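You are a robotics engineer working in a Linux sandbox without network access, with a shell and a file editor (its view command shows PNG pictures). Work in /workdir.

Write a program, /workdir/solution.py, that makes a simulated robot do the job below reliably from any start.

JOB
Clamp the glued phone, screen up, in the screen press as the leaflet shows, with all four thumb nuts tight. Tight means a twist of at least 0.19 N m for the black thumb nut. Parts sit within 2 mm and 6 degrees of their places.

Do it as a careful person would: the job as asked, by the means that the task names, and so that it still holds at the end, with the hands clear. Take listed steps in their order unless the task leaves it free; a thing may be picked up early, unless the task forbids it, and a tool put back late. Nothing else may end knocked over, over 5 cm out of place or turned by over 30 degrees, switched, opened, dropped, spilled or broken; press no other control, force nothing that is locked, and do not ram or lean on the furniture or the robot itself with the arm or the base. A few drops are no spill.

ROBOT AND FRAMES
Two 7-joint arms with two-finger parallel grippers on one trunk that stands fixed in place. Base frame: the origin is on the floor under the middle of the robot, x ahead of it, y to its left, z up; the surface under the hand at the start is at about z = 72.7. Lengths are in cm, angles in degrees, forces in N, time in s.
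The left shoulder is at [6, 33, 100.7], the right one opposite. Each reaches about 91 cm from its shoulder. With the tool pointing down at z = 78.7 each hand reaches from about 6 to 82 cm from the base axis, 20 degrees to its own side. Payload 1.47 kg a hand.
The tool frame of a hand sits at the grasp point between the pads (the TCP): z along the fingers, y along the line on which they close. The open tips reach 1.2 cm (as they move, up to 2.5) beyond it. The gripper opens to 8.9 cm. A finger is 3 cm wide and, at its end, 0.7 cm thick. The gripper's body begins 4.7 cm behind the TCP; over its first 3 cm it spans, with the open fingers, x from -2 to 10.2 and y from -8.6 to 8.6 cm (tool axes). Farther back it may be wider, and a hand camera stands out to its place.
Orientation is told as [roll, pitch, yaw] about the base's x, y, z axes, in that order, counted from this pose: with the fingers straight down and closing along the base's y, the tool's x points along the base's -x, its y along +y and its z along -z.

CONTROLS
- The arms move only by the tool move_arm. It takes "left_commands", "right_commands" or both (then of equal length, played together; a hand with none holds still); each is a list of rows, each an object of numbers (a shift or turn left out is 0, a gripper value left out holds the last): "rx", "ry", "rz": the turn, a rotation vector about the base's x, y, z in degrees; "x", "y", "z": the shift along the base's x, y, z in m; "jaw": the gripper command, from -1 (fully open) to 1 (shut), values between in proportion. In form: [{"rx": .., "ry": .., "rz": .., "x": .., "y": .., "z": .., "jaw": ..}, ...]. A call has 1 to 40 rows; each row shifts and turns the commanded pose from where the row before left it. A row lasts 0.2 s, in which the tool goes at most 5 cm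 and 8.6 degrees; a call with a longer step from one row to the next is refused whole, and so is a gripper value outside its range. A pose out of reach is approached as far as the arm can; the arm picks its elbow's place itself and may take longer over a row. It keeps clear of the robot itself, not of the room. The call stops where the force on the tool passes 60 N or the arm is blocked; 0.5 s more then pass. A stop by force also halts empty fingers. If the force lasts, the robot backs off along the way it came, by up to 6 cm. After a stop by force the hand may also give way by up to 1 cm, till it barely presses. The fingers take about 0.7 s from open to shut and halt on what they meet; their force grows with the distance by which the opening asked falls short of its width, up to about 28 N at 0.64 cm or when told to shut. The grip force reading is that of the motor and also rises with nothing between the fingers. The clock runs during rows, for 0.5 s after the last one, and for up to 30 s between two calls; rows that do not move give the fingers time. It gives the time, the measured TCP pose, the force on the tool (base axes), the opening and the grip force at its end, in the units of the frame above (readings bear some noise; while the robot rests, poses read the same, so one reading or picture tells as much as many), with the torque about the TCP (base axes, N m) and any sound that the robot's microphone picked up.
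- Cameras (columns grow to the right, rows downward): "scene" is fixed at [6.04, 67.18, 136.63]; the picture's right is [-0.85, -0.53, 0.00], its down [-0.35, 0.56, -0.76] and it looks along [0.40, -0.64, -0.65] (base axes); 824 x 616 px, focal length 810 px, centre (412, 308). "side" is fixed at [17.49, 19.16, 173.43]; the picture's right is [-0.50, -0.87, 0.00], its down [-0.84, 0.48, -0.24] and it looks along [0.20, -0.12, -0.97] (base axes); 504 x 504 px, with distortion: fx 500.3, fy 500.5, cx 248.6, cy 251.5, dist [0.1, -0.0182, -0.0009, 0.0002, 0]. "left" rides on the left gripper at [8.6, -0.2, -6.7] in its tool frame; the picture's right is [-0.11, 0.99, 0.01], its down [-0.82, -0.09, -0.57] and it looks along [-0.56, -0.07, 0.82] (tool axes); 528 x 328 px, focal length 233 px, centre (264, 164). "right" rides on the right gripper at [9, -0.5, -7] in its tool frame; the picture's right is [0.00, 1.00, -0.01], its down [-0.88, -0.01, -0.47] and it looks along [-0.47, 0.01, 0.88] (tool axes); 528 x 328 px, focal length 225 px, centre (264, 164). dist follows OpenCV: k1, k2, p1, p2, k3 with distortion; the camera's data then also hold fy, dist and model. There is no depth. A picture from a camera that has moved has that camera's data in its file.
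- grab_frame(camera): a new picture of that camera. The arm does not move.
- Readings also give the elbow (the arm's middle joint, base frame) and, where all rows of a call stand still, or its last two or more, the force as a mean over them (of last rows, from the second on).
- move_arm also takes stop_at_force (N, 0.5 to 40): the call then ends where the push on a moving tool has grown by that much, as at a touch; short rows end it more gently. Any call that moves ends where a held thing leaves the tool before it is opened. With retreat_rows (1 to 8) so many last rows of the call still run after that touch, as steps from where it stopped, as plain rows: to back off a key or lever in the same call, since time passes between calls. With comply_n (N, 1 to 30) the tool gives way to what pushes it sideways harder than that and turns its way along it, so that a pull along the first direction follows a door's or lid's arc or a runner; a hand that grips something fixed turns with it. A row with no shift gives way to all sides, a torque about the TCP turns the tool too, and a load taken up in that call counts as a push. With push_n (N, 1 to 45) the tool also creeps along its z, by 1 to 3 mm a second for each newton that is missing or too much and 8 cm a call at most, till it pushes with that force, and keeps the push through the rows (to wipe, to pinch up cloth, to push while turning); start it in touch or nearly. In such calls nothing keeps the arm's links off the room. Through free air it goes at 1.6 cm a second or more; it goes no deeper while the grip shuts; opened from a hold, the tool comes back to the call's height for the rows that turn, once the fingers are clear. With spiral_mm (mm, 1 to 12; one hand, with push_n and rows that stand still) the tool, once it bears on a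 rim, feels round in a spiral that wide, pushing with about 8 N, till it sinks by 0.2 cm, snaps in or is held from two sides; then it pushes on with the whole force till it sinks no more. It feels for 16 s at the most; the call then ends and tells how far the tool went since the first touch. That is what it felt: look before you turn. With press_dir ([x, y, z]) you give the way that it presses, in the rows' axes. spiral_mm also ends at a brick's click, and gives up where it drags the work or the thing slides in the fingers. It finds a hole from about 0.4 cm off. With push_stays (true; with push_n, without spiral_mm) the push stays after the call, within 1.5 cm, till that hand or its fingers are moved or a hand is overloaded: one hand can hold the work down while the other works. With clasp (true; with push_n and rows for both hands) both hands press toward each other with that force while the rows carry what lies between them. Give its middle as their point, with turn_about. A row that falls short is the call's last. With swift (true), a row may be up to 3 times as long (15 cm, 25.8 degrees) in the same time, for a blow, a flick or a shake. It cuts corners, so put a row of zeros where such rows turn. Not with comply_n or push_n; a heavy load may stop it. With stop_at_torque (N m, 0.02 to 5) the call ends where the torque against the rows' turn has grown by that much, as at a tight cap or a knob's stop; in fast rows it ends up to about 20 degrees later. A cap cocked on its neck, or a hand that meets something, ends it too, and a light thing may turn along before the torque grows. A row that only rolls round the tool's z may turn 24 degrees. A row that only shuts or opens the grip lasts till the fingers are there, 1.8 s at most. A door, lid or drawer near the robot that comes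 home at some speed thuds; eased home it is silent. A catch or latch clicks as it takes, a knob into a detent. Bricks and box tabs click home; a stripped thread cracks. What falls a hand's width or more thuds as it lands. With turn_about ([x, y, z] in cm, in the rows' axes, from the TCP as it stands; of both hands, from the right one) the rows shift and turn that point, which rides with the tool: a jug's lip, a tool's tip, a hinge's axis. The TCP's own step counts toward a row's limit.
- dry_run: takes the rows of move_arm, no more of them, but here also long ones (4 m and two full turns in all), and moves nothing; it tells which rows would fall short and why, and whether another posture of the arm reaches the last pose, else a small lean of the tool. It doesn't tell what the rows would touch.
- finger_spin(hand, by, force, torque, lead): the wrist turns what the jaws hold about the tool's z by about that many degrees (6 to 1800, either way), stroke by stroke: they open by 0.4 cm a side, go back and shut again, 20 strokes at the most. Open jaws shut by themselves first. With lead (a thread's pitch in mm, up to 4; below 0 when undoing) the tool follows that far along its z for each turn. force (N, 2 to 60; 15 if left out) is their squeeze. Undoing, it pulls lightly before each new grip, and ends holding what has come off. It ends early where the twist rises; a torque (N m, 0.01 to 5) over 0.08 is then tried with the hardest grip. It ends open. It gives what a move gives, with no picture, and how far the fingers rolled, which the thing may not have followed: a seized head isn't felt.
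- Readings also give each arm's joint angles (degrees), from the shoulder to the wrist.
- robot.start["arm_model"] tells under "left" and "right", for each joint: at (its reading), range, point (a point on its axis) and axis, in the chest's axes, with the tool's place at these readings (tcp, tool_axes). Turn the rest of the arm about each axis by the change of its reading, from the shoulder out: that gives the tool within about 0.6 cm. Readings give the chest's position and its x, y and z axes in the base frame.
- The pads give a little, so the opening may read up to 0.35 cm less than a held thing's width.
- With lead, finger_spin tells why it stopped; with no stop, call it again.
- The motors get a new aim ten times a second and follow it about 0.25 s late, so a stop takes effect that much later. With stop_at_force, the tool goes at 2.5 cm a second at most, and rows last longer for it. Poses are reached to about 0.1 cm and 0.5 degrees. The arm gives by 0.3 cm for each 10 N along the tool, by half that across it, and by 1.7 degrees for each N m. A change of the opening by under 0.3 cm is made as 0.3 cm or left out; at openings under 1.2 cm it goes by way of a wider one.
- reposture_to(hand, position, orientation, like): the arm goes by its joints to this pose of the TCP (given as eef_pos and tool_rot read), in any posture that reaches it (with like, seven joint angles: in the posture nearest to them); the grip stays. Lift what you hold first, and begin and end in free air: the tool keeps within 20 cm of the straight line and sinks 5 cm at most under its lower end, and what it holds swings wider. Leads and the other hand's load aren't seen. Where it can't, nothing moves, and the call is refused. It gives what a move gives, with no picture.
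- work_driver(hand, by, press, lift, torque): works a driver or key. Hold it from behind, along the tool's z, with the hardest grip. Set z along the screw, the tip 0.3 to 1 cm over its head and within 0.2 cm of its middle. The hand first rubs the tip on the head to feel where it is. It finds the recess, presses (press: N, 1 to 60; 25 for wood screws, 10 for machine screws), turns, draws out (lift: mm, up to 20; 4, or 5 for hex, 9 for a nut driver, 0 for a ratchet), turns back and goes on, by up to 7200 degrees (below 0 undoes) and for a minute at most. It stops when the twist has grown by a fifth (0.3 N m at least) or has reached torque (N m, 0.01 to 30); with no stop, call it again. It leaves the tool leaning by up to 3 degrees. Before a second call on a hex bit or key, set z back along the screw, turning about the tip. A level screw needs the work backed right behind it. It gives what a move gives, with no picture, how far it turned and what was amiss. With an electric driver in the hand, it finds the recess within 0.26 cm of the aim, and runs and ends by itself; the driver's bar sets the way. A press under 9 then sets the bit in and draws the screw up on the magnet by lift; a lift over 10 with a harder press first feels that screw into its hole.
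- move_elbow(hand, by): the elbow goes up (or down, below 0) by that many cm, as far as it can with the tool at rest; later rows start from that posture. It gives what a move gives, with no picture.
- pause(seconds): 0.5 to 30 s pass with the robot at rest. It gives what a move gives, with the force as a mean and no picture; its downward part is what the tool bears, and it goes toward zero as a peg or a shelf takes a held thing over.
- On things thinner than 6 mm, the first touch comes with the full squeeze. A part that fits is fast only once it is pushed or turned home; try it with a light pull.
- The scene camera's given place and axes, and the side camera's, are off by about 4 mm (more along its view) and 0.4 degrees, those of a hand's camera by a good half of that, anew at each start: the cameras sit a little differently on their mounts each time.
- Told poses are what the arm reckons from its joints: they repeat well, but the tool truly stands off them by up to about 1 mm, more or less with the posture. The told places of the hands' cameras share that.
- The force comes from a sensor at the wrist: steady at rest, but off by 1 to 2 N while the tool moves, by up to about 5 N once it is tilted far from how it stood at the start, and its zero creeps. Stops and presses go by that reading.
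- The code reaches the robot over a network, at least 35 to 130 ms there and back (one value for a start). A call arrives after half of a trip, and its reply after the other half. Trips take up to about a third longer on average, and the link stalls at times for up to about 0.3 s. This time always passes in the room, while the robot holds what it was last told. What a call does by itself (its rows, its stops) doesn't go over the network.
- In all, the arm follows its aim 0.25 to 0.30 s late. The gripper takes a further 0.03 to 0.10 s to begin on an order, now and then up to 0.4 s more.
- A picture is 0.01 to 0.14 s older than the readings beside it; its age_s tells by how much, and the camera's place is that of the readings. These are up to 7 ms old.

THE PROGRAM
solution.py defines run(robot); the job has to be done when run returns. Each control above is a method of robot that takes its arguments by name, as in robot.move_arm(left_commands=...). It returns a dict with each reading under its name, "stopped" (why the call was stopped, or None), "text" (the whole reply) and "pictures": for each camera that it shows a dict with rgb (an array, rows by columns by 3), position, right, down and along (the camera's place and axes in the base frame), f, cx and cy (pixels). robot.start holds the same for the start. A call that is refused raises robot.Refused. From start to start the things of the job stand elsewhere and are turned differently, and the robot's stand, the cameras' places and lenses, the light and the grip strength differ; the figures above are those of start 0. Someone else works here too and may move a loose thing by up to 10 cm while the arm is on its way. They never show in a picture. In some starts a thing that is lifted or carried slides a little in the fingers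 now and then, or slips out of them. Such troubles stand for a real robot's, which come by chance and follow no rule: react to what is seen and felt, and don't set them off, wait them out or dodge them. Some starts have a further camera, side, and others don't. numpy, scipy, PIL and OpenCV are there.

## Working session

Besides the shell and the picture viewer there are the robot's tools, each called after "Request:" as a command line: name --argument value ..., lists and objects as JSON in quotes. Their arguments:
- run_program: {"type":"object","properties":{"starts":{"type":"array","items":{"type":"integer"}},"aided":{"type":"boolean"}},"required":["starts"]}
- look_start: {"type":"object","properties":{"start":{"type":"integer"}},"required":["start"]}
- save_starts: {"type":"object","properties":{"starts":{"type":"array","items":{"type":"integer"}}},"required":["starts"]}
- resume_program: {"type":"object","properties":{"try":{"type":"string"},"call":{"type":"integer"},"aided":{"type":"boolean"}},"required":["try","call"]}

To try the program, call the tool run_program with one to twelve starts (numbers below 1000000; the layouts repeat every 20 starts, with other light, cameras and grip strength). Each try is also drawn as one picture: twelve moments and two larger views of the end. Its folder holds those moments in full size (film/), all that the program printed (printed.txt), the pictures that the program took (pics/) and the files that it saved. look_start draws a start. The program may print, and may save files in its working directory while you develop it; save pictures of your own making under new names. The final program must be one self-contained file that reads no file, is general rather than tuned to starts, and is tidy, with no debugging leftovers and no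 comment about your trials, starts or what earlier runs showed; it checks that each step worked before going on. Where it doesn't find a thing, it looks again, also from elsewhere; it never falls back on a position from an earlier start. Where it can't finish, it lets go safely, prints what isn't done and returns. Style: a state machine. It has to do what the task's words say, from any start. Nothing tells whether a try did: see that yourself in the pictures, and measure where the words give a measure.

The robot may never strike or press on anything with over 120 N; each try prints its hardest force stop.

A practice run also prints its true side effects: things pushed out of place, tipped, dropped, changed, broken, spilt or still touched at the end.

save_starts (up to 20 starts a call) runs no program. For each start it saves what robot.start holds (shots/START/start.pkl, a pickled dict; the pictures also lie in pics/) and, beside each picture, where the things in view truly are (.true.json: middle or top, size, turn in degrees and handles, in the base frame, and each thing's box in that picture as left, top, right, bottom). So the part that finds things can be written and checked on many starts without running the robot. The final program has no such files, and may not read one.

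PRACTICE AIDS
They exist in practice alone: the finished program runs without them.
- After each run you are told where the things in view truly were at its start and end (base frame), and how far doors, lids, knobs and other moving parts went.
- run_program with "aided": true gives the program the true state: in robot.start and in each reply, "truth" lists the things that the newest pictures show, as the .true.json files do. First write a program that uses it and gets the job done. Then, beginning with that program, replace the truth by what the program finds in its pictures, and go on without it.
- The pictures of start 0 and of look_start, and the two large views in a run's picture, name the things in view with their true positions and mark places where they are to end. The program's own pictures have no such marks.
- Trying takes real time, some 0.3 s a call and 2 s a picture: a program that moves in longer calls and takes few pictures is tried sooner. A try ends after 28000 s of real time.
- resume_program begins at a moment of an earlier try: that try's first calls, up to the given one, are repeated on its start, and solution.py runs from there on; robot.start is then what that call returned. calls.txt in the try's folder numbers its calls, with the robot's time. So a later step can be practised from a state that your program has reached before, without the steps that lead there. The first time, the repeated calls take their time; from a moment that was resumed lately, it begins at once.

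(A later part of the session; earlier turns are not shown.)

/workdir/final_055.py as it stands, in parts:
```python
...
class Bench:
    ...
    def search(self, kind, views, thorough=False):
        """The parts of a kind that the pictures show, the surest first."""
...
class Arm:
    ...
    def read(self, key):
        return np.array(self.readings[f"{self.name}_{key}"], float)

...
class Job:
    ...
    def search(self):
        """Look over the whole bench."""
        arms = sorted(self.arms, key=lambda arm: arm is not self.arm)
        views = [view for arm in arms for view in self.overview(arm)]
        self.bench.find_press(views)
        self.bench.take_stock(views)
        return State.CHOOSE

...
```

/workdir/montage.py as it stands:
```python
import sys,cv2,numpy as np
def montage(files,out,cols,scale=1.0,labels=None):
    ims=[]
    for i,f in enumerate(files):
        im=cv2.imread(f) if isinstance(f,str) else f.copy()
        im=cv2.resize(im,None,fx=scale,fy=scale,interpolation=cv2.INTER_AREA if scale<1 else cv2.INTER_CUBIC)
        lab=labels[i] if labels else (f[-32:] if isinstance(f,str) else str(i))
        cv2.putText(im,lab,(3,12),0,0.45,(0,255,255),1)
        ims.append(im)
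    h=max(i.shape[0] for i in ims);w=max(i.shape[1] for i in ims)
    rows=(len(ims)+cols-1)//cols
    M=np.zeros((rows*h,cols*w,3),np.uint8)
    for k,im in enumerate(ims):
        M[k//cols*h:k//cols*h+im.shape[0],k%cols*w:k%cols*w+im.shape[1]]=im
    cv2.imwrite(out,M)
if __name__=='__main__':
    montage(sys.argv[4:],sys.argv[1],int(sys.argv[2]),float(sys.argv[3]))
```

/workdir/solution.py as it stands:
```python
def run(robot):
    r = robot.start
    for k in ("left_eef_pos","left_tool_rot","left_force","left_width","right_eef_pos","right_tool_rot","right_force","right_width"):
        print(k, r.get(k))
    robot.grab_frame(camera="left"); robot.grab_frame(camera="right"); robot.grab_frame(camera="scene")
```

Request:
resume_program --try "055_start258" --call 308

```text
start 258: the program ran to its end; ended at 569 s after 3 calls; force stops 0; side effects: none; picture: runs/056_start258/film.png
truly, at the start (base frame, cm): brass dowel middle [54.6, -22.8, 75.9], turned -17.0 degrees; brass dowel middle [36.1, 1.1, 75.9], turned -136.0 degrees; blue mould middle [48.9, 5.6, 75.7], turned 66.0 degrees; glued phone middle [51.5, 13.2, 75.7], turned -108.0 degrees; foam pad middle [52.5, 23.2, 75.6], turned -97.0 degrees; clear pressure plate middle [48.7, -37.8, 76.3], turned 148.0 degrees; red stop sleeve middle [55.5, -17.3, 75.5], turned -37.0 degrees; white washer middle [38.4, -17.3, 75.5], turned 96.0 degrees; red stop sleeve middle [30.8, 8.4, 74.7], turned 19.0 degrees; white washer middle [37.7, -23.4, 75.5], turned -113.0 degrees; red stop sleeve middle [59.9, 0.9, 75.5], turned 150.0 degrees; white washer middle [37.0, -29.5, 75.5], turned 106.0 degrees; red stop sleeve middle [41.7, 29.6, 74.7], turned -67.0 degrees; white washer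 middle [36.3, -35.7, 75.5], turned 78.0 degrees; black thumb nut middle [30.6, -26.7, 75.3], turned -87.0 degrees; black thumb nut middle [36.7, -40.4, 75.3], turned 3.0 degrees
truly, at the end (base frame, cm): brass dowel middle [54.9, -8.3, 76.4], turned 37.0 degrees; brass dowel middle [40.6, -6.6, 76.4], turned -142.0 degrees; blue mould middle [47.7, -7.4, 76.3], turned 83.0 degrees; glued phone middle [47.8, -7.5, 76.8], turned -97.0 degrees; foam pad middle [47.6, -7.7, 77.9], turned -98.0 degrees; clear pressure plate middle [48.7, -37.8, 76.3], turned 148.0 degrees; red stop sleeve middle [55.5, -17.3, 75.5], turned -37.0 degrees; white washer middle [38.4, -17.3, 75.5], turned 96.0 degrees; red stop sleeve middle [30.8, 8.4, 74.7], turned 19.0 degrees; white washer middle [37.7, -23.4, 75.5], turned -113.0 degrees; red stop sleeve middle [59.9, 0.9, 75.5], turned 150.0 degrees; white washer middle [37.0, -29.5, 75.5], turned 106.0 degrees; red stop sleeve middle [41.7, 29.6, 74.7], turned -67.0 degrees; white washer middle [36.3, -35.7, 75.5], turned 78.0 degrees; black thumb nut middle [30.6, -26.7, 75.3], turned -87.0 degrees; black thumb nut middle [36.7, -40.4, 75.3], turned 3.0 degrees
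left_eef_pos [55.07, -8.31, 86.21]
left_tool_rot [-0.2, -0.1, 140.4]
left_force [-0.4, 0.0, -0.1]
left_width 6.51
right_eef_pos [38.0, -44.02, 105.97]
right_tool_rot [0.3, -0.1, -180.0]
right_force [-0.1, 0.1, 0.0]
right_width 8.88
```

Request:
resume_program --try "055_start258" --call 304

```text
start 258: the program ran to its end; ended at 561 s after 3 calls; force stops 0; side effects: sp foam is still touched; picture: runs/057_start258/film.png
truly, at the start (base frame, cm): brass dowel middle [54.6, -22.8, 75.9], turned -17.0 degrees; brass dowel middle [36.1, 1.1, 75.9], turned -136.0 degrees; blue mould middle [48.9, 5.6, 75.7], turned 66.0 degrees; glued phone middle [51.5, 13.2, 75.7], turned -108.0 degrees; foam pad middle [52.5, 23.2, 75.6], turned -97.0 degrees; clear pressure plate middle [48.7, -37.8, 76.3], turned 148.0 degrees; red stop sleeve middle [55.5, -17.3, 75.5], turned -37.0 degrees; white washer middle [38.4, -17.3, 75.5], turned 96.0 degrees; red stop sleeve middle [30.8, 8.4, 74.7], turned 19.0 degrees; white washer middle [37.7, -23.4, 75.5], turned -113.0 degrees; red stop sleeve middle [59.9, 0.9, 75.5], turned 150.0 degrees; white washer middle [37.0, -29.5, 75.5], turned 106.0 degrees; red stop sleeve middle [41.7, 29.6, 74.7], turned -67.0 degrees; white washer middle [36.3, -35.7, 75.5], turned 78.0 degrees; black thumb nut middle [30.6, -26.7, 75.3], turned -87.0 degrees; black thumb nut middle [36.7, -40.4, 75.3], turned 3.0 degrees
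truly, at the end (base frame, cm): brass dowel middle [54.9, -8.3, 76.4], turned 37.0 degrees; brass dowel middle [40.6, -6.6, 76.4], turned -142.0 degrees; blue mould middle [47.7, -7.4, 76.3], turned 83.0 degrees; glued phone middle [47.8, -7.5, 76.8], turned -97.0 degrees; foam pad middle [47.5, -7.6, 78.3], turned -97.0 degrees; clear pressure plate middle [48.7, -37.8, 76.3], turned 148.0 degrees; red stop sleeve middle [55.5, -17.3, 75.5], turned -37.0 degrees; white washer middle [38.4, -17.3, 75.5], turned 96.0 degrees; red stop sleeve middle [30.8, 8.4, 74.7], turned 19.0 degrees; white washer middle [37.7, -23.4, 75.5], turned -113.0 degrees; red stop sleeve middle [59.9, 0.9, 75.5], turned 150.0 degrees; white washer middle [37.0, -29.5, 75.5], turned 106.0 degrees; red stop sleeve middle [41.7, 29.6, 74.7], turned -67.0 degrees; white washer middle [36.3, -35.7, 75.5], turned 78.0 degrees; black thumb nut middle [30.6, -26.7, 75.3], turned -87.0 degrees; black thumb nut middle [36.7, -40.4, 75.3], turned 3.0 degrees
left_eef_pos [48.97, -7.71, 80.05]
left_tool_rot [-0.3, -0.1, 172.7]
left_force [-0.4, 0.2, -0.2]
left_width 5.0
right_eef_pos [37.99, -44.02, 105.97]
right_tool_rot [0.3, -0.1, -180.0]
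right_force [0.1, 0.0, -0.2]
right_width 8.88
```

```bash
cd /workdir && ls runs/056_start258/pics/*.png runs/057_start258/pics/*.png | tail -12; python montage.py tmp/m.png 2 1.5 $(ls runs/057_start258/pics/*_left.png | tail -1) $(ls runs/056_start258/pics/*_left.png | tail -1) runs/055_start258/pics/339_left.png runs/055_start258/pics/216_left.png
```

```text
runs/056_start258/pics/352_left.png
runs/056_start258/pics/353_right.png
runs/056_start258/pics/354_scene.png
runs/057_start258/pics/347_left.png
runs/057_start258/pics/348_right.png
runs/057_start258/pics/349_scene.png
```

View /workdir/tmp/m.png

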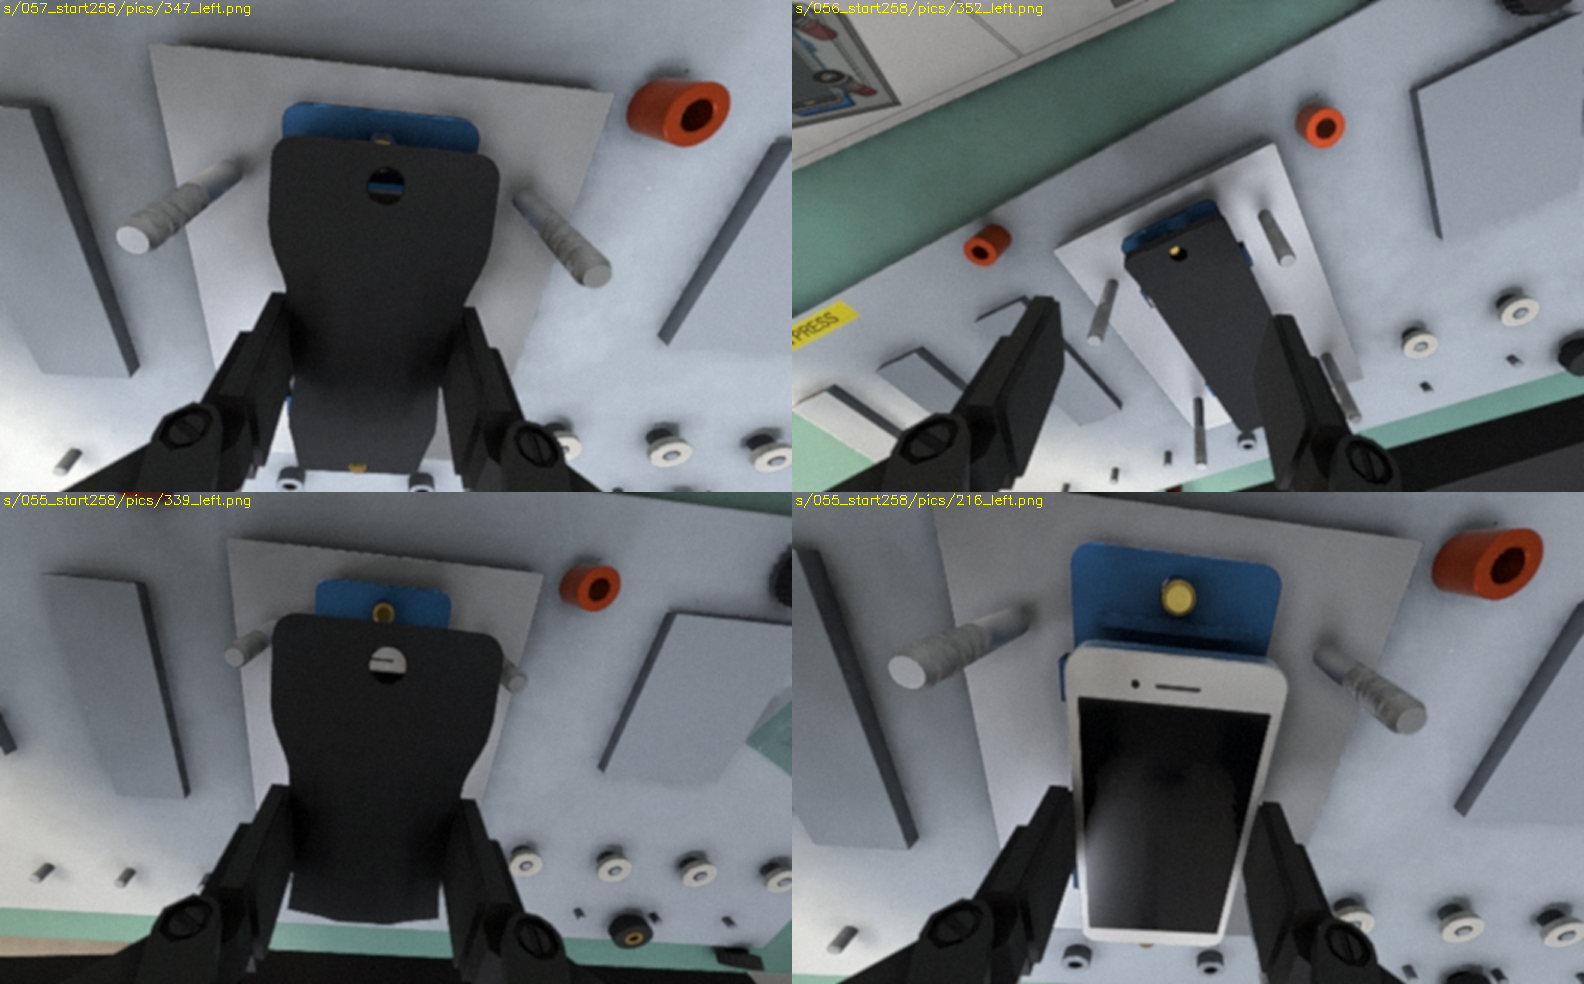

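```bash
cd /workdir && cp final_055.py solution.py && python - <<'EOF'
import glob,re
for f in sorted(glob.glob('runs/04[4-7]_*/log.txt')+glob.glob('runs/051_*/log.txt')):
    L=open(f).read().split('\n'); out=[]; on=False
    for l in L:
        if 'MOVE' in l: 
            on=' pad ' in l
            if on: out.append('|'+l.split()[3])
        if on and ' touch ' in l:
            m=re.search(r'\[([^\]]*)\]',l[l.index('touch'):]); out.append(m.group(1).split()[-1])
        if on and 'pad end' in l:
            m=re.search(r'\[([^\]]*)\]',l[l.index('pad end'):]); out.append('e('+','.join(m.group(1).split()[:2])+')')
        if on and 'check pad' in l:
            m=re.findall(r'\[([^\]]*)\]',l[l.index('check'):]); out.append('c('+','.join(m[0].split()[:2])+';'+m[1].split()[2]+';'+l.split()[-2]+')')
        if on and 'SETBACK' in l: out.append('SB')
    mounts=[l.split()[-1] for l in L if ' mount ' in l]
    print(f.split('/')[1],mounts,' '.join(out))
EOF
```

```text
044_start153 [] 
045_start153 [] 
046_start161 ['0.908', '0.964'] |left e(-0.19,0.03) e(-0.22,0.05) 0.03 0.11 c(0.18,-0.04;-0.18;0.92)
046_start163 ['0.852', '0.948'] |left e(0.01,0.04) e(-0.09,0.01) -0.02 0.09 c(0.05,-0.06;0.35;0.891)
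046_start164 ['0.951', '0.952'] |left e(-0.19,-0.02) e(-0.17,-0.01) 0.02 0.11 c(0.08,-0.08;0.24;0.852)
046_start165 ['0.932', '0.959'] |left e(-0.12,-0.) e(-0.13,0.02) 0.1 0.1 c(0.03,-0.02;-0.5;0.896)
046_start167 ['0.9', '0.912'] |left e(-0.05,0.02) e(-0.1,0.03) 0.08 0.07 c(0.04,-0.03;-0.25;0.925)
046_start168 ['0.897', '0.964'] |right e(-0.12,0.01) e(-0.1,0.02) 0.1 0.09 c(0.07,0.01;-0.42;0.789)
046_start169 ['0.942', '0.926'] |left e(-0.2,0.03) e(-0.21,0.) 0.09 0.11 c(-0.,-0.08;0.49;0.962)
046_start170 ['0.93', '0.898'] |left e(-0.12,0.06) e(-0.12,0.07) 0.12 0.06 c(0.14,0.04;-0.28;0.865)
046_start173 ['0.89', '0.958'] |left e(-0.22,0.02) e(-0.24,0.01) 0.14 0.14 c(0.05,-0.02;0.03;0.887)
046_start174 ['0.916', '0.955'] |left e(-0.18,-0.) e(-0.2,0.) 0.11 0.12 c(0.15,0.1;-0.11;0.877)
046_start176 ['0.931', '0.956'] |left e(-0.13,-0.02) e(-0.15,-0.) 0.12 0.1 c(0.,0.02;0.16;0.945)
046_start179 ['0.926', '0.941'] |left e(-0.26,0.01) e(-0.25,-0.03) |right e(-0.14,0.02) e(-0.2,0.01) -0.02 0.08 c(0.08,0.03;0.3;0.919)
047_start163 ['0.938', '0.949'] |left e(-0.09,0.01) e(-0.1,0.01) 0.05 0.1 c(0.15,-0.1;0.17;0.87)
047_start167 ['0.931', '0.947'] |left e(-0.02,-0.06) e(-0.05,-0.06) 0.16 0.15 c(0.04,-0.02;0.01;0.934)
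047_start200 ['0.929', '0.968'] |left e(-0.16,0.01) e(-0.21,0.01) 0.57 0.64 SB |left e(0.09,0.) e(0.11,-0.01) 0.1 0.11 c(0.13,-0.05;0.64;0.881)
047_start202 ['0.96', '0.908'] |left e(-0.18,0.01) e(-0.16,-0.01) 0.06 0.09 c(0.07,0.07;0.13;0.912)
047_start206 ['0.906', '0.951'] |left e(-0.13,0.) e(-0.12,-0.02) 0.13 0.11 c(0.13,0.01;-0.22;0.829)
047_start211 ['0.93', '0.971'] |right SB |left e(-0.1,-0.) e(-0.06,0.) 0.09 0.11 c(-0.06,-0.06;0.33;0.93)
047_start212 ['0.897', '0.949'] |left e(-0.16,0.04) e(-0.16,-0.) 0.41 -0.03 0.11 c(-0.2,0.14;0.16;0.693) c(-0.15,0.17;0.75;0.637) c(-0.06,0.22;0.94;0.56) SB |right e(-0.17,0.04) e(0.13,-0.01) SB |left SB |left SB |right e(-0.04,-0.05) e(-0.03,-0.06) |right e(-0.18,0.01) e(-0.16,-0.01) 0.1 0.11 c(0.09,0.06;-0.17;0.899)
047_start214 ['0.952', '0.927'] |left e(-0.07,-0.01) e(-0.07,-0.01) 0.05 0.09 c(0.16,-0.02;0.1;0.858)
047_start215 ['0.937', '0.969'] |left e(-0.07,0.) e(-0.06,0.02) 0.1 0.1 c(0.06,-0.02;-0.13;0.966)
047_start217 ['0.942', '0.974'] |left e(-0.11,-0.01) e(-0.12,0.03) 0.13 0.11 c(0.09,-0.02;0.11;0.898)
047_start218 ['0.933', '0.964'] |left e(-0.09,0.02) e(-0.1,0.04) 0.13 0.14 c(0.13,0.03;0.89;0.872)
047_start219 ['0.901', '0.921'] |left e(-0.28,-0.) e(-0.26,-0.03) |right e(-0.19,0.01) e(-0.15,-0.) -0. 0.11 c(0.08,0.06;0.36;0.908)
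051_start221 ['0.897', '0.905'] |left e(-0.15,0.05) e(-0.1,0.06) 0. 0.13 c(0.07,-0.05;-0.41;0.853)
051_start223 ['0.949', '0.954'] |left e(-0.1,-0.02) e(-0.09,-0.) -0.03 0.11 c(0.03,0.02;0.73;0.921)
051_start224 ['0.966', '0.95'] |left e(-0.15,-0.01) e(-0.17,-0.03) 0.01 0.1 c(0.13,-0.01;0.08;0.903)
051_start225 ['0.958', '0.957'] |left e(-0.08,-0.02) e(-0.09,-0.02) 0.09 0.1 c(0.09,0.02;-0.06;0.942)
051_start227 ['0.883', '0.936'] |left e(-0.25,-0.) e(-0.2,0.) 0.12 0.12 c(0.03,-0.04;-0.14;0.908)
051_start228 ['0.89', '0.966'] |right e(-0.12,-0.04) e(-0.15,-0.02) 0.1 0.09 c(0.05,-0.03;-0.16;0.908)
051_start229 ['0.95', '0.99'] |left e(-0.09,-0.07) e(-0.1,-0.04) 0.14 0.12 c(0.04,-0.01;-0.12;0.924)
051_start230 ['0.946', '0.945'] |left e(-0.23,0.) e(-0.24,-0.03) 0.13 0.13 c(0.02,0.04;-0.1;0.917)
051_start233 ['0.939', '0.975'] |left e(-0.13,-0.02) e(-0.13,0.02) 0.14 0.11 c(0.14,-0.04;0.11;0.877)
051_start234 ['0.921', '0.953'] |left e(-0.22,0.04) e(-0.22,0.07) -0.01 0.12 c(0.06,0.01;-0.05;0.866)
051_start236 ['0.974', '0.948'] |left e(-0.1,-0.02) e(-0.14,-0.) 0.11 0.12 c(-0.03,0.05;0.41;0.964)
051_start239 ['0.922', '0.935'] |left e(-0.12,-0.01) e(-0.13,-0.01) |right e(-0.07,0.02) e(-0.11,-0.02) 0. 0.07 c(0.09,0.03;0.21;0.938)
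```

```bash
cd /workdir && cat src/p3_vision.py
```

```text
# ---------------------------------------------------------------- pictures

class View:
    """A picture with its camera's pose, and the things known to stand in its way."""

    def __init__(self, picture, pose=None):
        rgb = picture["rgb"]
        self.pose = camera_pose(picture) if pose is None else pose
        self.focal = picture["f"]
        self.centre = np.array([picture["cx"], picture["cy"]]) - 0.5
        self.size = np.array(rgb.shape[1::-1])
        if "dist" in picture:
            ideal = np.diag([self.focal, self.focal, 1.0])
            ideal[:2, 2] = self.centre
            lens = ideal.copy()
            lens[1, 1] = picture["fy"]
            rgb = cv2.undistort(rgb, lens, np.array(picture["dist"], float), None, ideal)
        self.image = cv2.GaussianBlur(rgb.astype(np.float32), (0, 0), 0.6)
        steps = np.linalg.norm(np.diff(self.image[::4], axis=1), axis=2)
        self.grain = 0.7 + np.median(steps)
        self.covers = []  # (shape, pose, margin)
        self.grey = np.full(3, 140.0)  # the tray's colour in this picture
        self._features = {}

    def project(self, points):
        local = carry(inverse(self.pose), points)
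        return local[:, :2] / np.maximum(local[:, 2:], 1e-3) * self.focal + self.centre

    def sees(self, points, border=3):
        pixels = self.project(points)
        seen = ((pixels > border) & (pixels < self.size - 1 - border)).all(1)
        for shape, pose, margin in self.covers:
            into = inverse(pose)
            seen[seen] = ~shape.hides(carry(into, points[seen]), (into @ self.pose)[:3, 3], margin)
        return seen

    @cached_property
    def clear(self):
        """A picture that is 1 where nothing known stands in the way, else 0."""
        columns, rows = (np.arange(1.5, n, 4) for n in self.size)
        rays = (lattice(rows, columns)[:, ::-1] - self.centre) / self.focal
        seen = self.sees(carry(self.pose, 100 * np.c_[rays, np.ones(len(rays))]), border=2)
        return cv2.resize(seen.reshape(len(rows), -1).astype(np.float32), self.size)

    def without(self, outlines):
        """The same view, blind within the outline of each set of points."""
        view = copy.copy(self)
        view.clear = self.clear.copy()
        for points in outlines:
            ahead = points[carry(inverse(self.pose), points)[:, 2] > 2]
            if len(ahead):
                hull = cv2.convexHull(self.project(ahead).round().astype(np.int32))
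                cv2.fillConvexPoly(view.clear, hull, 0)
                cv2.polylines(view.clear, [hull], True, 0, 4)
        return view

    def behind(self, covers):
        """The same view, with more things known to stand in its way."""
        view = copy.copy(self)
        view.covers = self.covers + covers
        return view

    def colours(self, points):
        """The colours at those of the points that are in sight."""
        pixels = self.project(points[self.sees(points)]).round().astype(int)
        return self.image[pixels[:, 1], pixels[:, 0]]

    def feature(self, kind):
        if kind not in self._features:
            self._features[kind] = likeness(kind, self.image, self.grey)
        return self._features[kind]


def camera_pose(picture):
    pose = shifted(picture["position"])
    axes = np.array([picture["right"], picture["down"], picture["along"]]).T
    pose[:3, :3] = Rotation.from_matrix(axes).as_matrix()
    return pose


def sample(image, pixels):
    pixels = np.ascontiguousarray(pixels, np.float32)
    return cv2.remap(image, pixels, None, cv2.INTER_CUBIC, borderMode=cv2.BORDER_REPLICATE)


def likeness(kind, colours, grey):
    """How much colours look like a kind of thing: about 0 on the tray, 1 on the thing."""
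    r, g, b = np.moveaxis(np.log((colours + 8) / (grey + 8)).astype(np.float32), -1, 0)
    if kind == "rim":  # a narrow, bright strip
        return np.clip(cv2.morphologyEx(r, cv2.MORPH_TOPHAT, np.ones((9, 9))) / 0.17, 0, 1.5)
    if kind == "sleeve":
        return np.clip((r - g - 0.25) / 0.55, 0, 1.5)
    if kind == "dowel":
        return np.clip((np.minimum(r, g + 0.1) - b) / 0.6 - 3 * np.maximum(r - g - 0.5, 0), 0, 1.5)
    if kind == "mould":
        return np.clip(np.minimum(b - r - 0.2, 4 * (b - g) + 0.2) / 0.6, 0, 1.5)
    if kind == "table":
        return np.clip(np.minimum(g - r, 2 * (g - b) + 0.6) / 0.25, -0.5, 2.5)
    if kind == "washer":
        return np.clip((r + np.clip(r - b, -0.1, 0.2)) / 0.35, -1.5, 3)
    return -np.maximum(np.maximum(r, g), b) / 0.8


@dataclass
class Fit:
    pose: np.ndarray
    scale: float = 1.0
    score: float = 0.0  # the share of the edges in sight that the pictures bear out
    length: float = 0.0  # of the edges in sight, in pixels


class Profiles:
    """The strength of a picture's edges across each visible edge of a posed shape."""

    def __init__(self, view, shape, pose, scale, pivot, span, kind):
        eye = (inverse(pose) @ view.pose)[:3, 3] / scale
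        edges = shape.edges_from(eye, view.focal) * scale
        edges = edges[view.sees(carry(pose, edges[:, :3]))]
        self.count = len(edges)
        if not self.count:
            return
        points = carry(pose, edges[:, :3])
        pixels = view.project(points)
        along = (view.project(carry(pose, edges[:, :3] + 0.01 * edges[:, 3:])) - pixels) * 100
        self.length = np.minimum(np.linalg.norm(along, axis=1), 3.0)
        along = unit(along)
        self.across = along[:, ::-1] * [1, -1]
        self.step = 0.25 if span < 6 else 0.5
        gap = int(1 / self.step)
        offsets = np.arange(-np.ceil(span) - 0.5, np.ceil(span) + 0.6, self.step)
        self.offsets = offsets[gap // 2:-gap // 2]
        spots = pixels[:, None] + offsets[:, None] * self.across[:, None]
        image = view.image if kind is None else 70 * view.feature(kind)
        values = np.atleast_3d(sum(sample(image, spots + k * along[:, None]) for k in (-1, 0, 1)))
        self.slope = np.linalg.norm(values[:, gap:] - values[:, :-gap], axis=2) / 3 / view.grain
        local = carry(inverse(view.pose), points)
        moves = np.c_[self.across, -(self.across * local[:, :2]).sum(1) / local[:, 2]]
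        moves = moves * view.focal / local[:, 2:] @ view.pose[:3, :3].T
        self.jacobian = np.c_[moves, np.radians(np.cross(points - pivot, moves)),
                              (moves * (points - place_of(pose))).sum(1)]

    def merit(self, changes, blur):
        """How well the edges would meet after each of these changes of the pose."""
        strength = cv2.GaussianBlur(self.slope ** 2 / (self.slope ** 2 + 25), (31, 1), blur)
        column = (self.jacobian @ changes.T - self.offsets[0]) / self.step
        column = np.clip(column.round().astype(int), 0, len(self.offsets) - 1)
        return self.length @ np.take_along_axis(strength, column, 1)

    def nearest(self, width):
        """For each sample the offset of the likeliest edge, and how distinct that is."""
        slope, rows = self.slope, np.arange(self.count)
        peaks = (slope[:, 1:-1] >= slope[:, 2:]) & (slope[:, 1:-1] >= slope[:, :-2])
        rank = peaks * slope[:, 1:-1] * np.exp(-0.5 * (self.offsets[1:-1] / width) ** 2)
        best = rank.argmax(1) + 1
        a, b, c = (slope[rows, best + k] for k in (-1, 0, 1))
        between = np.clip(0.5 * (a - c) / np.minimum(a - 2 * b + c, -1e-6), -1, 1)
        return self.offsets[best] + self.step * between, np.clip((b - 0.9) / 1.3, 0, 1)


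def fit(shape, guess, views, shift, swing, kind=None, stretch=0.0, axes=np.eye(3),
        pivot=None, slack=0.25, noise=0.5):
    """Fit a shape's edges to pictures.

    shift, swing (along and about the axes) and stretch tell how far off the guess may be.
    kind names the colour that guides the first, coarse search. Each of several pictures
    may be off as a whole by slack pixels. shape may be a list, one for each picture.
    """
    shapes = shape if isinstance(shape, list) else [shape] * len(views)
    if pivot is None:
        pivot = carry(guess, shapes[0].middle)
    basis = np.zeros((7, 7))
    basis[:3, :3], basis[3:6, 3:6], basis[6, 6] = axes * shift, axes * swing, stretch

    def posed(state):
        change = basis @ state[:7]
        return shifted(change[:3]) @ turned(change[3:6], pivot) @ guess, 1 + change[6]

    def measure(state, span, colour):
        found = [Profiles(v, s, *posed(state), pivot, span, colour) for v, s in zip(views, shapes)]
        return [(i, p) for i, p in enumerate(found) if p.count]

    state = np.zeros(7 + 2 * len(views))
    profiles = measure(state, 2, None)
    if not profiles:
        return Fit(guess)
    doubt = max(np.linalg.norm(p.jacobian @ basis, axis=1).mean() for _, p in profiles)
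    trials = np.random.default_rng(0).normal(size=(700, 7))
    trials[0], breadth = 0, 1.2
    while doubt * breadth > 1.0:
        changes = trials * breadth
        profiles = measure(state, np.clip(3 * doubt * breadth, 6, 45), kind)
        merit = sum(p.merit(changes @ basis.T, 1 + 0.4 * doubt * breadth) for _, p in profiles)
        merit = merit * (1 - 0.01 * ((state[:7] + changes)[:, basis.any(0)] ** 2).sum(1))
        state[:7] += changes[merit.argmax()]
        breadth *= 0.4
    for width, colour in ((2.0, kind), (1.5, kind), (1.2, None), (0.9, None), (0.9, None)):
        rows = []
        for i, p in measure(state, 5, colour):
            jacobian = np.zeros((p.count, len(state)))
            jacobian[:, :7] = p.jacobian @ basis
            jacobian[:, 7 + 2 * i:9 + 2 * i] = p.across * slack * (len(views) > 1)
            rows.append(np.c_[np.transpose(p.nearest(width)), p.length, jacobian])
        if not rows:
            return Fit(guess)
        rows = np.vstack(rows)
        (offset, distinct, length), jacobian = rows[:, :3].T, rows[:, 3:]
        offset = offset + jacobian[:, :7] @ state[:7]
        for tolerance in width * np.array([1.0, 0.7, 0.5, 0.4]):
            miss = offset - jacobian @ state
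            weight = distinct * length / 3 / noise ** 2 / (1 + (miss / tolerance) ** 2)
            normal = jacobian.T @ (jacobian * weight[:, None]) + np.eye(len(state))
            state = np.linalg.solve(normal, jacobian.T @ (weight * offset))
    met = np.clip(1.5 - np.abs(offset - jacobian @ state), 0, 1)
    return Fit(*posed(state), (met * distinct) @ length / length.sum(), length.sum())


def chart_of(views, kind, points):
    """How much each of a grid of points looks like a kind of thing in the pictures."""
    total, weights = np.zeros((2,) + points.shape[:2], np.float32)
    for view in views:
        pixels = view.project(points.reshape(-1, 3)).reshape(*points.shape[:2], 2).clip(-9, 9999)
        look = place_of(view.pose) - points
        weight = (sample(view.clear, pixels) > 0.9) * (look[..., 2] / (look ** 2).sum(2)) ** 3
        total += weight * sample(view.feature(kind), pixels)
        weights += weight
    return total / np.maximum(weights, 1e-20)


def stands_out(chart, box, yaw, band, cell):
    """For each cell, how much a box there (a disc, without hy) differs from the band round it."""
    mx, my, hx, hy = box
    reach = int((np.hypot(abs(mx) + hx, abs(my) + hy) + band) / cell) + 1
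    rows, columns = np.mgrid[-reach:reach + 1, -reach:reach + 1] * cell
    c, s = np.cos(np.radians(yaw)), np.sin(np.radians(yaw))
    x, y = c * rows + s * columns - mx, c * columns - s * rows - my
    out = np.maximum(np.abs(x) - hx, np.abs(y) - hy) if hy else np.hypot(x, y) - hx
    inner, outer = (out < 0) & (out > -2 * band), (out > 0.3 * band) & (out < band)

    def mean(cells):
        return cv2.filter2D(chart, -1, cells / cells.sum())

    if hy:
        return mean(inner) - mean(outer)
    sectors = [mean(outer & (x * a + y * b > 0.9 * np.hypot(x, y))) for a, b, _ in compass(8)]
    return mean(inner) - np.sort(sectors, axis=0)[5:7].mean(0)  # an edge doesn't pass for a disc


def peaks(scores, floor, apart, most):
    """(layer, row, column) of the highest places in a stack of charts."""
    best = scores.max(0)
    rows, columns = np.nonzero((best > floor) & (best >= cv2.dilate(best, np.ones((apart, apart)))))
    order = np.argsort(-best[rows, columns])[:most]
    return [(scores[:, r, c].argmax(), r, c) for r, c in zip(rows[order], columns[order])]


def overlap(views, kind, points):
    """How well the outline of these points agrees with a patch of the kind's colour."""
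    common, either = 0.0, 1e-6
    for view in views:
        pixels = view.project(points)
        band = int(0.5 * view.focal / np.linalg.norm(points[0] - place_of(view.pose))) + 1
        low = np.clip(pixels.min(0) - band - 1, 0, view.size).astype(int)
        high = np.clip(pixels.max(0) + band + 2, 0, view.size).astype(int)
        if (high - low).min() < 3 or np.abs(pixels).max() > 2000:
            continue
        hull = cv2.convexHull(((pixels - low) * 16).astype(np.int32))
        inner = cv2.fillConvexPoly(np.zeros((high - low)[::-1], np.uint8), hull, 1, shift=4)
        outer = cv2.dilate(inner, np.ones((2 * band + 1,) * 2)) - inner
        window = np.s_[low[1]:high[1], low[0]:high[0]]
        like, clear = view.feature(kind)[window], view.clear[window] > 0.9
        if (inner * clear).sum() > 10 and (outer * clear).sum() > 10:
            around = np.percentile(like[(outer > 0) & clear], 40)
            contrast = max(np.percentile(like[(inner > 0) & clear], 60) - around, 0.5)
            patch = (like > around + contrast / 2) & clear
            common += (inner * patch).sum()
            either += (inner * clear).sum() + (outer * patch).sum()
    return common / either
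```

```bash
cd /workdir && grep -n "HOLES\|HOLE_DEPTH\|HEIGHTS =\|WIDTHS =" src/p2_models.py; grep -n -A12 'kind == "pad"' src/p2_models.py | head -40; cat x_pad.py; awk '/MOVE pad/{f=1} f' runs/047_start212/log.txt | head -42 | cut -c1-200
```

```text
121:HOLES = [(6.99, 0.0), (-6.99, 0.0)]
122:HOLE_DEPTH = 0.89
137:HEIGHTS = dict(dowel=2.62, mould=0.47, phone=0.76, pad=0.57, sleeve=1.87, plate=0.76,
145:    for x, y in HOLES:
209:        for x, y in HOLES:
200:    elif kind == "pad":
201-        shape.block(0, 0, 7.92, 2.7, 0, top, corner=0.7)
202-    elif kind == "mould":
203-        shape.block(0, 0, 7.92, 2.8, 0, top, corner=0.7)
204-        for a, b in CORNERS:
205-            shape.block(4.25 * a, 3.02 * b, 0.68, 0.18, 0, 0.76)
206-        for a in (-1, 1):
207-            shape.block(6.1 * a, 0, 0.15, 2.1, top, 0.76)
208-    if kind in ("mould", "pad"):
209-        for x, y in HOLES:
210:            shape.ring(x, y, top, 0.45 if kind == "pad" else 0.425)
211-    return shape
212-
213-
214-def lying(kind, scale):
215-    """The pose of a round part on its side, along x, in the frame of the spot under it."""
216-    return (shifted(Z * WIDTHS[kind] * scale / 2) @ turned(Y * 90)
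217-            @ shifted(-Z * HEIGHTS[kind] * scale / 2))
218-
219-
220-def overturned(kind, scale):
221-    """The same for a round part that is upside down."""
222-    return turned(X * 180, Z * HEIGHTS[kind] * scale / 2)

def side_look(job, tag):
    p = job.robot.grab_frame(camera="right")["pictures"]["right"]["rgb"]
    cv2.imwrite(f"side_{tag}.png", p[..., ::-1])

def resume(robot):
    job, state = restore(robot)
    b = job.bench; L, R = job.arms
    R.go(tool_pose(place_of(b.at(0, -22, 10)), 270, 50))
    R.go(tool_pose(place_of(b.at(0, -15, 2)), 270, 70))
    side_look(job, "0")
    L.readings = R.readings
    old = job.approach
    n = [0]
    def ap(goal, width=None):
        old(goal, width); n[0] += 1; side_look(job, f"a{n[0]:02d}"); log("ap", n[0], place_of(L.pose), turn_between(L.pose, goal))
    job.approach = ap
    job.insert()
    side_look(job, "z")
[269] MOVE pad left 1.418 relays 0 [55.39 22.66 74.43] yaw/lean [191.   0. 191.   0.] seat 0
[269] STATE PICK 465.8 10:51:15
[271] seen [0.05 0.   0.  ] 0.0 [0.99 0.92] [-0. -0.  0.] 0.91
[273] seen [-0.03  0.01  0.  ] 0.0 [0.96 0.92] [0.   0.01 0.  ] 0.87
[275] down [ 0.05  0.05 -0.04] False
[276] grip -0.555 0.1 [ 0.2  0.  -0.1]
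[277] STATE INSPECT 484.4 10:51:34
[279] press [0.21 0.08 0.  ] [ 0.05  0.   -0.24] 0.923 394 
[279] absent
[279] presence pad None 0.755 0.212 155 0.0
[279] presence phone 0 0.993 0.108 94 0.0
[280] dry left hand would fall short: row 3, 4 (row 3: the arm is stretched; short by 1.5 cm and 0.0 degrees; no clear posture reaches the last pose from here; it does with the tool turned by [-17.0, 
[280] no lookout 10 10.0
[283] press [ 0.02 -0.04  0.  ] [0.04 0.14 0.22] 0.828 728 
[283] absent
[283] presence pad None 0.725 0.544 403 0.0
[283] presence phone 0 0.997 0.13 394 0.0
[283] STATE INSERT 490.4 10:51:47
[285] pad end [-0.16  0.04  0.29] [-0.   12.26  0.02] 0.911
[285] press [-0.05  0.03  0.  ] [-0.01  0.06 -0.03] 0.961 387 
[288] pad end [-0.16 -0.    0.29] [-0.   10.84  0.02] 0.964
[288] press [-0.05 -0.06  0.  ] [ 0.26  0.22 -0.11] 0.837 564 
[302] entry [-0.02 -0.    0.15] [ 0.04 -0.2  -0.05] depth 0.457 [-0.9  0.9  3.3] 522.4
[302] sunk [-0.02 -0.    0.15] [ 0.04 -0.2  -0.05] depth 0.457 [-0.9  0.9  3.3] 522.4
[304] STATE PRESS_HOME 525.2 10:53:31
[308]   stop: stopped in row 17 (left hand): the force on the tool changed by as much as was asked; the commanded pose now lies on the row's line, as far along as the tool got
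[308] touch left [ 0.03 -0.02  0.41] -220.0 10.0
[313]   stop: stopped in row 22 (left hand): the force on the tool changed by as much as was asked; the commanded pose now lies on the row's line, as far along as the tool got
[313] touch left [-0.    0.03 -0.03] -220.0 10.0
[317]   stop: stopped in row 20 (left hand): the force on the tool changed by as much as was asked; the commanded pose now lies on the row's line, as far along as the tool got
[317] touch left [ 0.01 -0.06  0.11] -220.0 0.0
[317] STATE CHECK 577.0 10:55:53
[320] press [0.09 0.   0.  ] [ 0.06 -0.02  0.29] 0.877 939 
[320] check pad [-0.2   0.14  0.  ] [-0.04 -1.44  0.16] 0.693 580.3
[323] press [ 0.04 -0.03  0.  ] [-0.02 -0.04 -0.13] 0.91 760 
[323] check pad [-0.15  0.17  0.  ] [ 0.73 -0.91  0.75] 0.637 583.1
[326] press [-0.05  0.    0.  ] [-0.01  0.04  0.04] 0.835 1161 
[326] check pad [-0.06  0.22  0.  ] [-0.43 -0.3   0.94] 0.56 585.9
[326] SETBACK the pad is not seen in its place 
[326] STATE RECOVER 585.9 10:56:03
[330] STATE SEARCH 594.6 10:56:09
[338] tuck left 26 11 0.102
```

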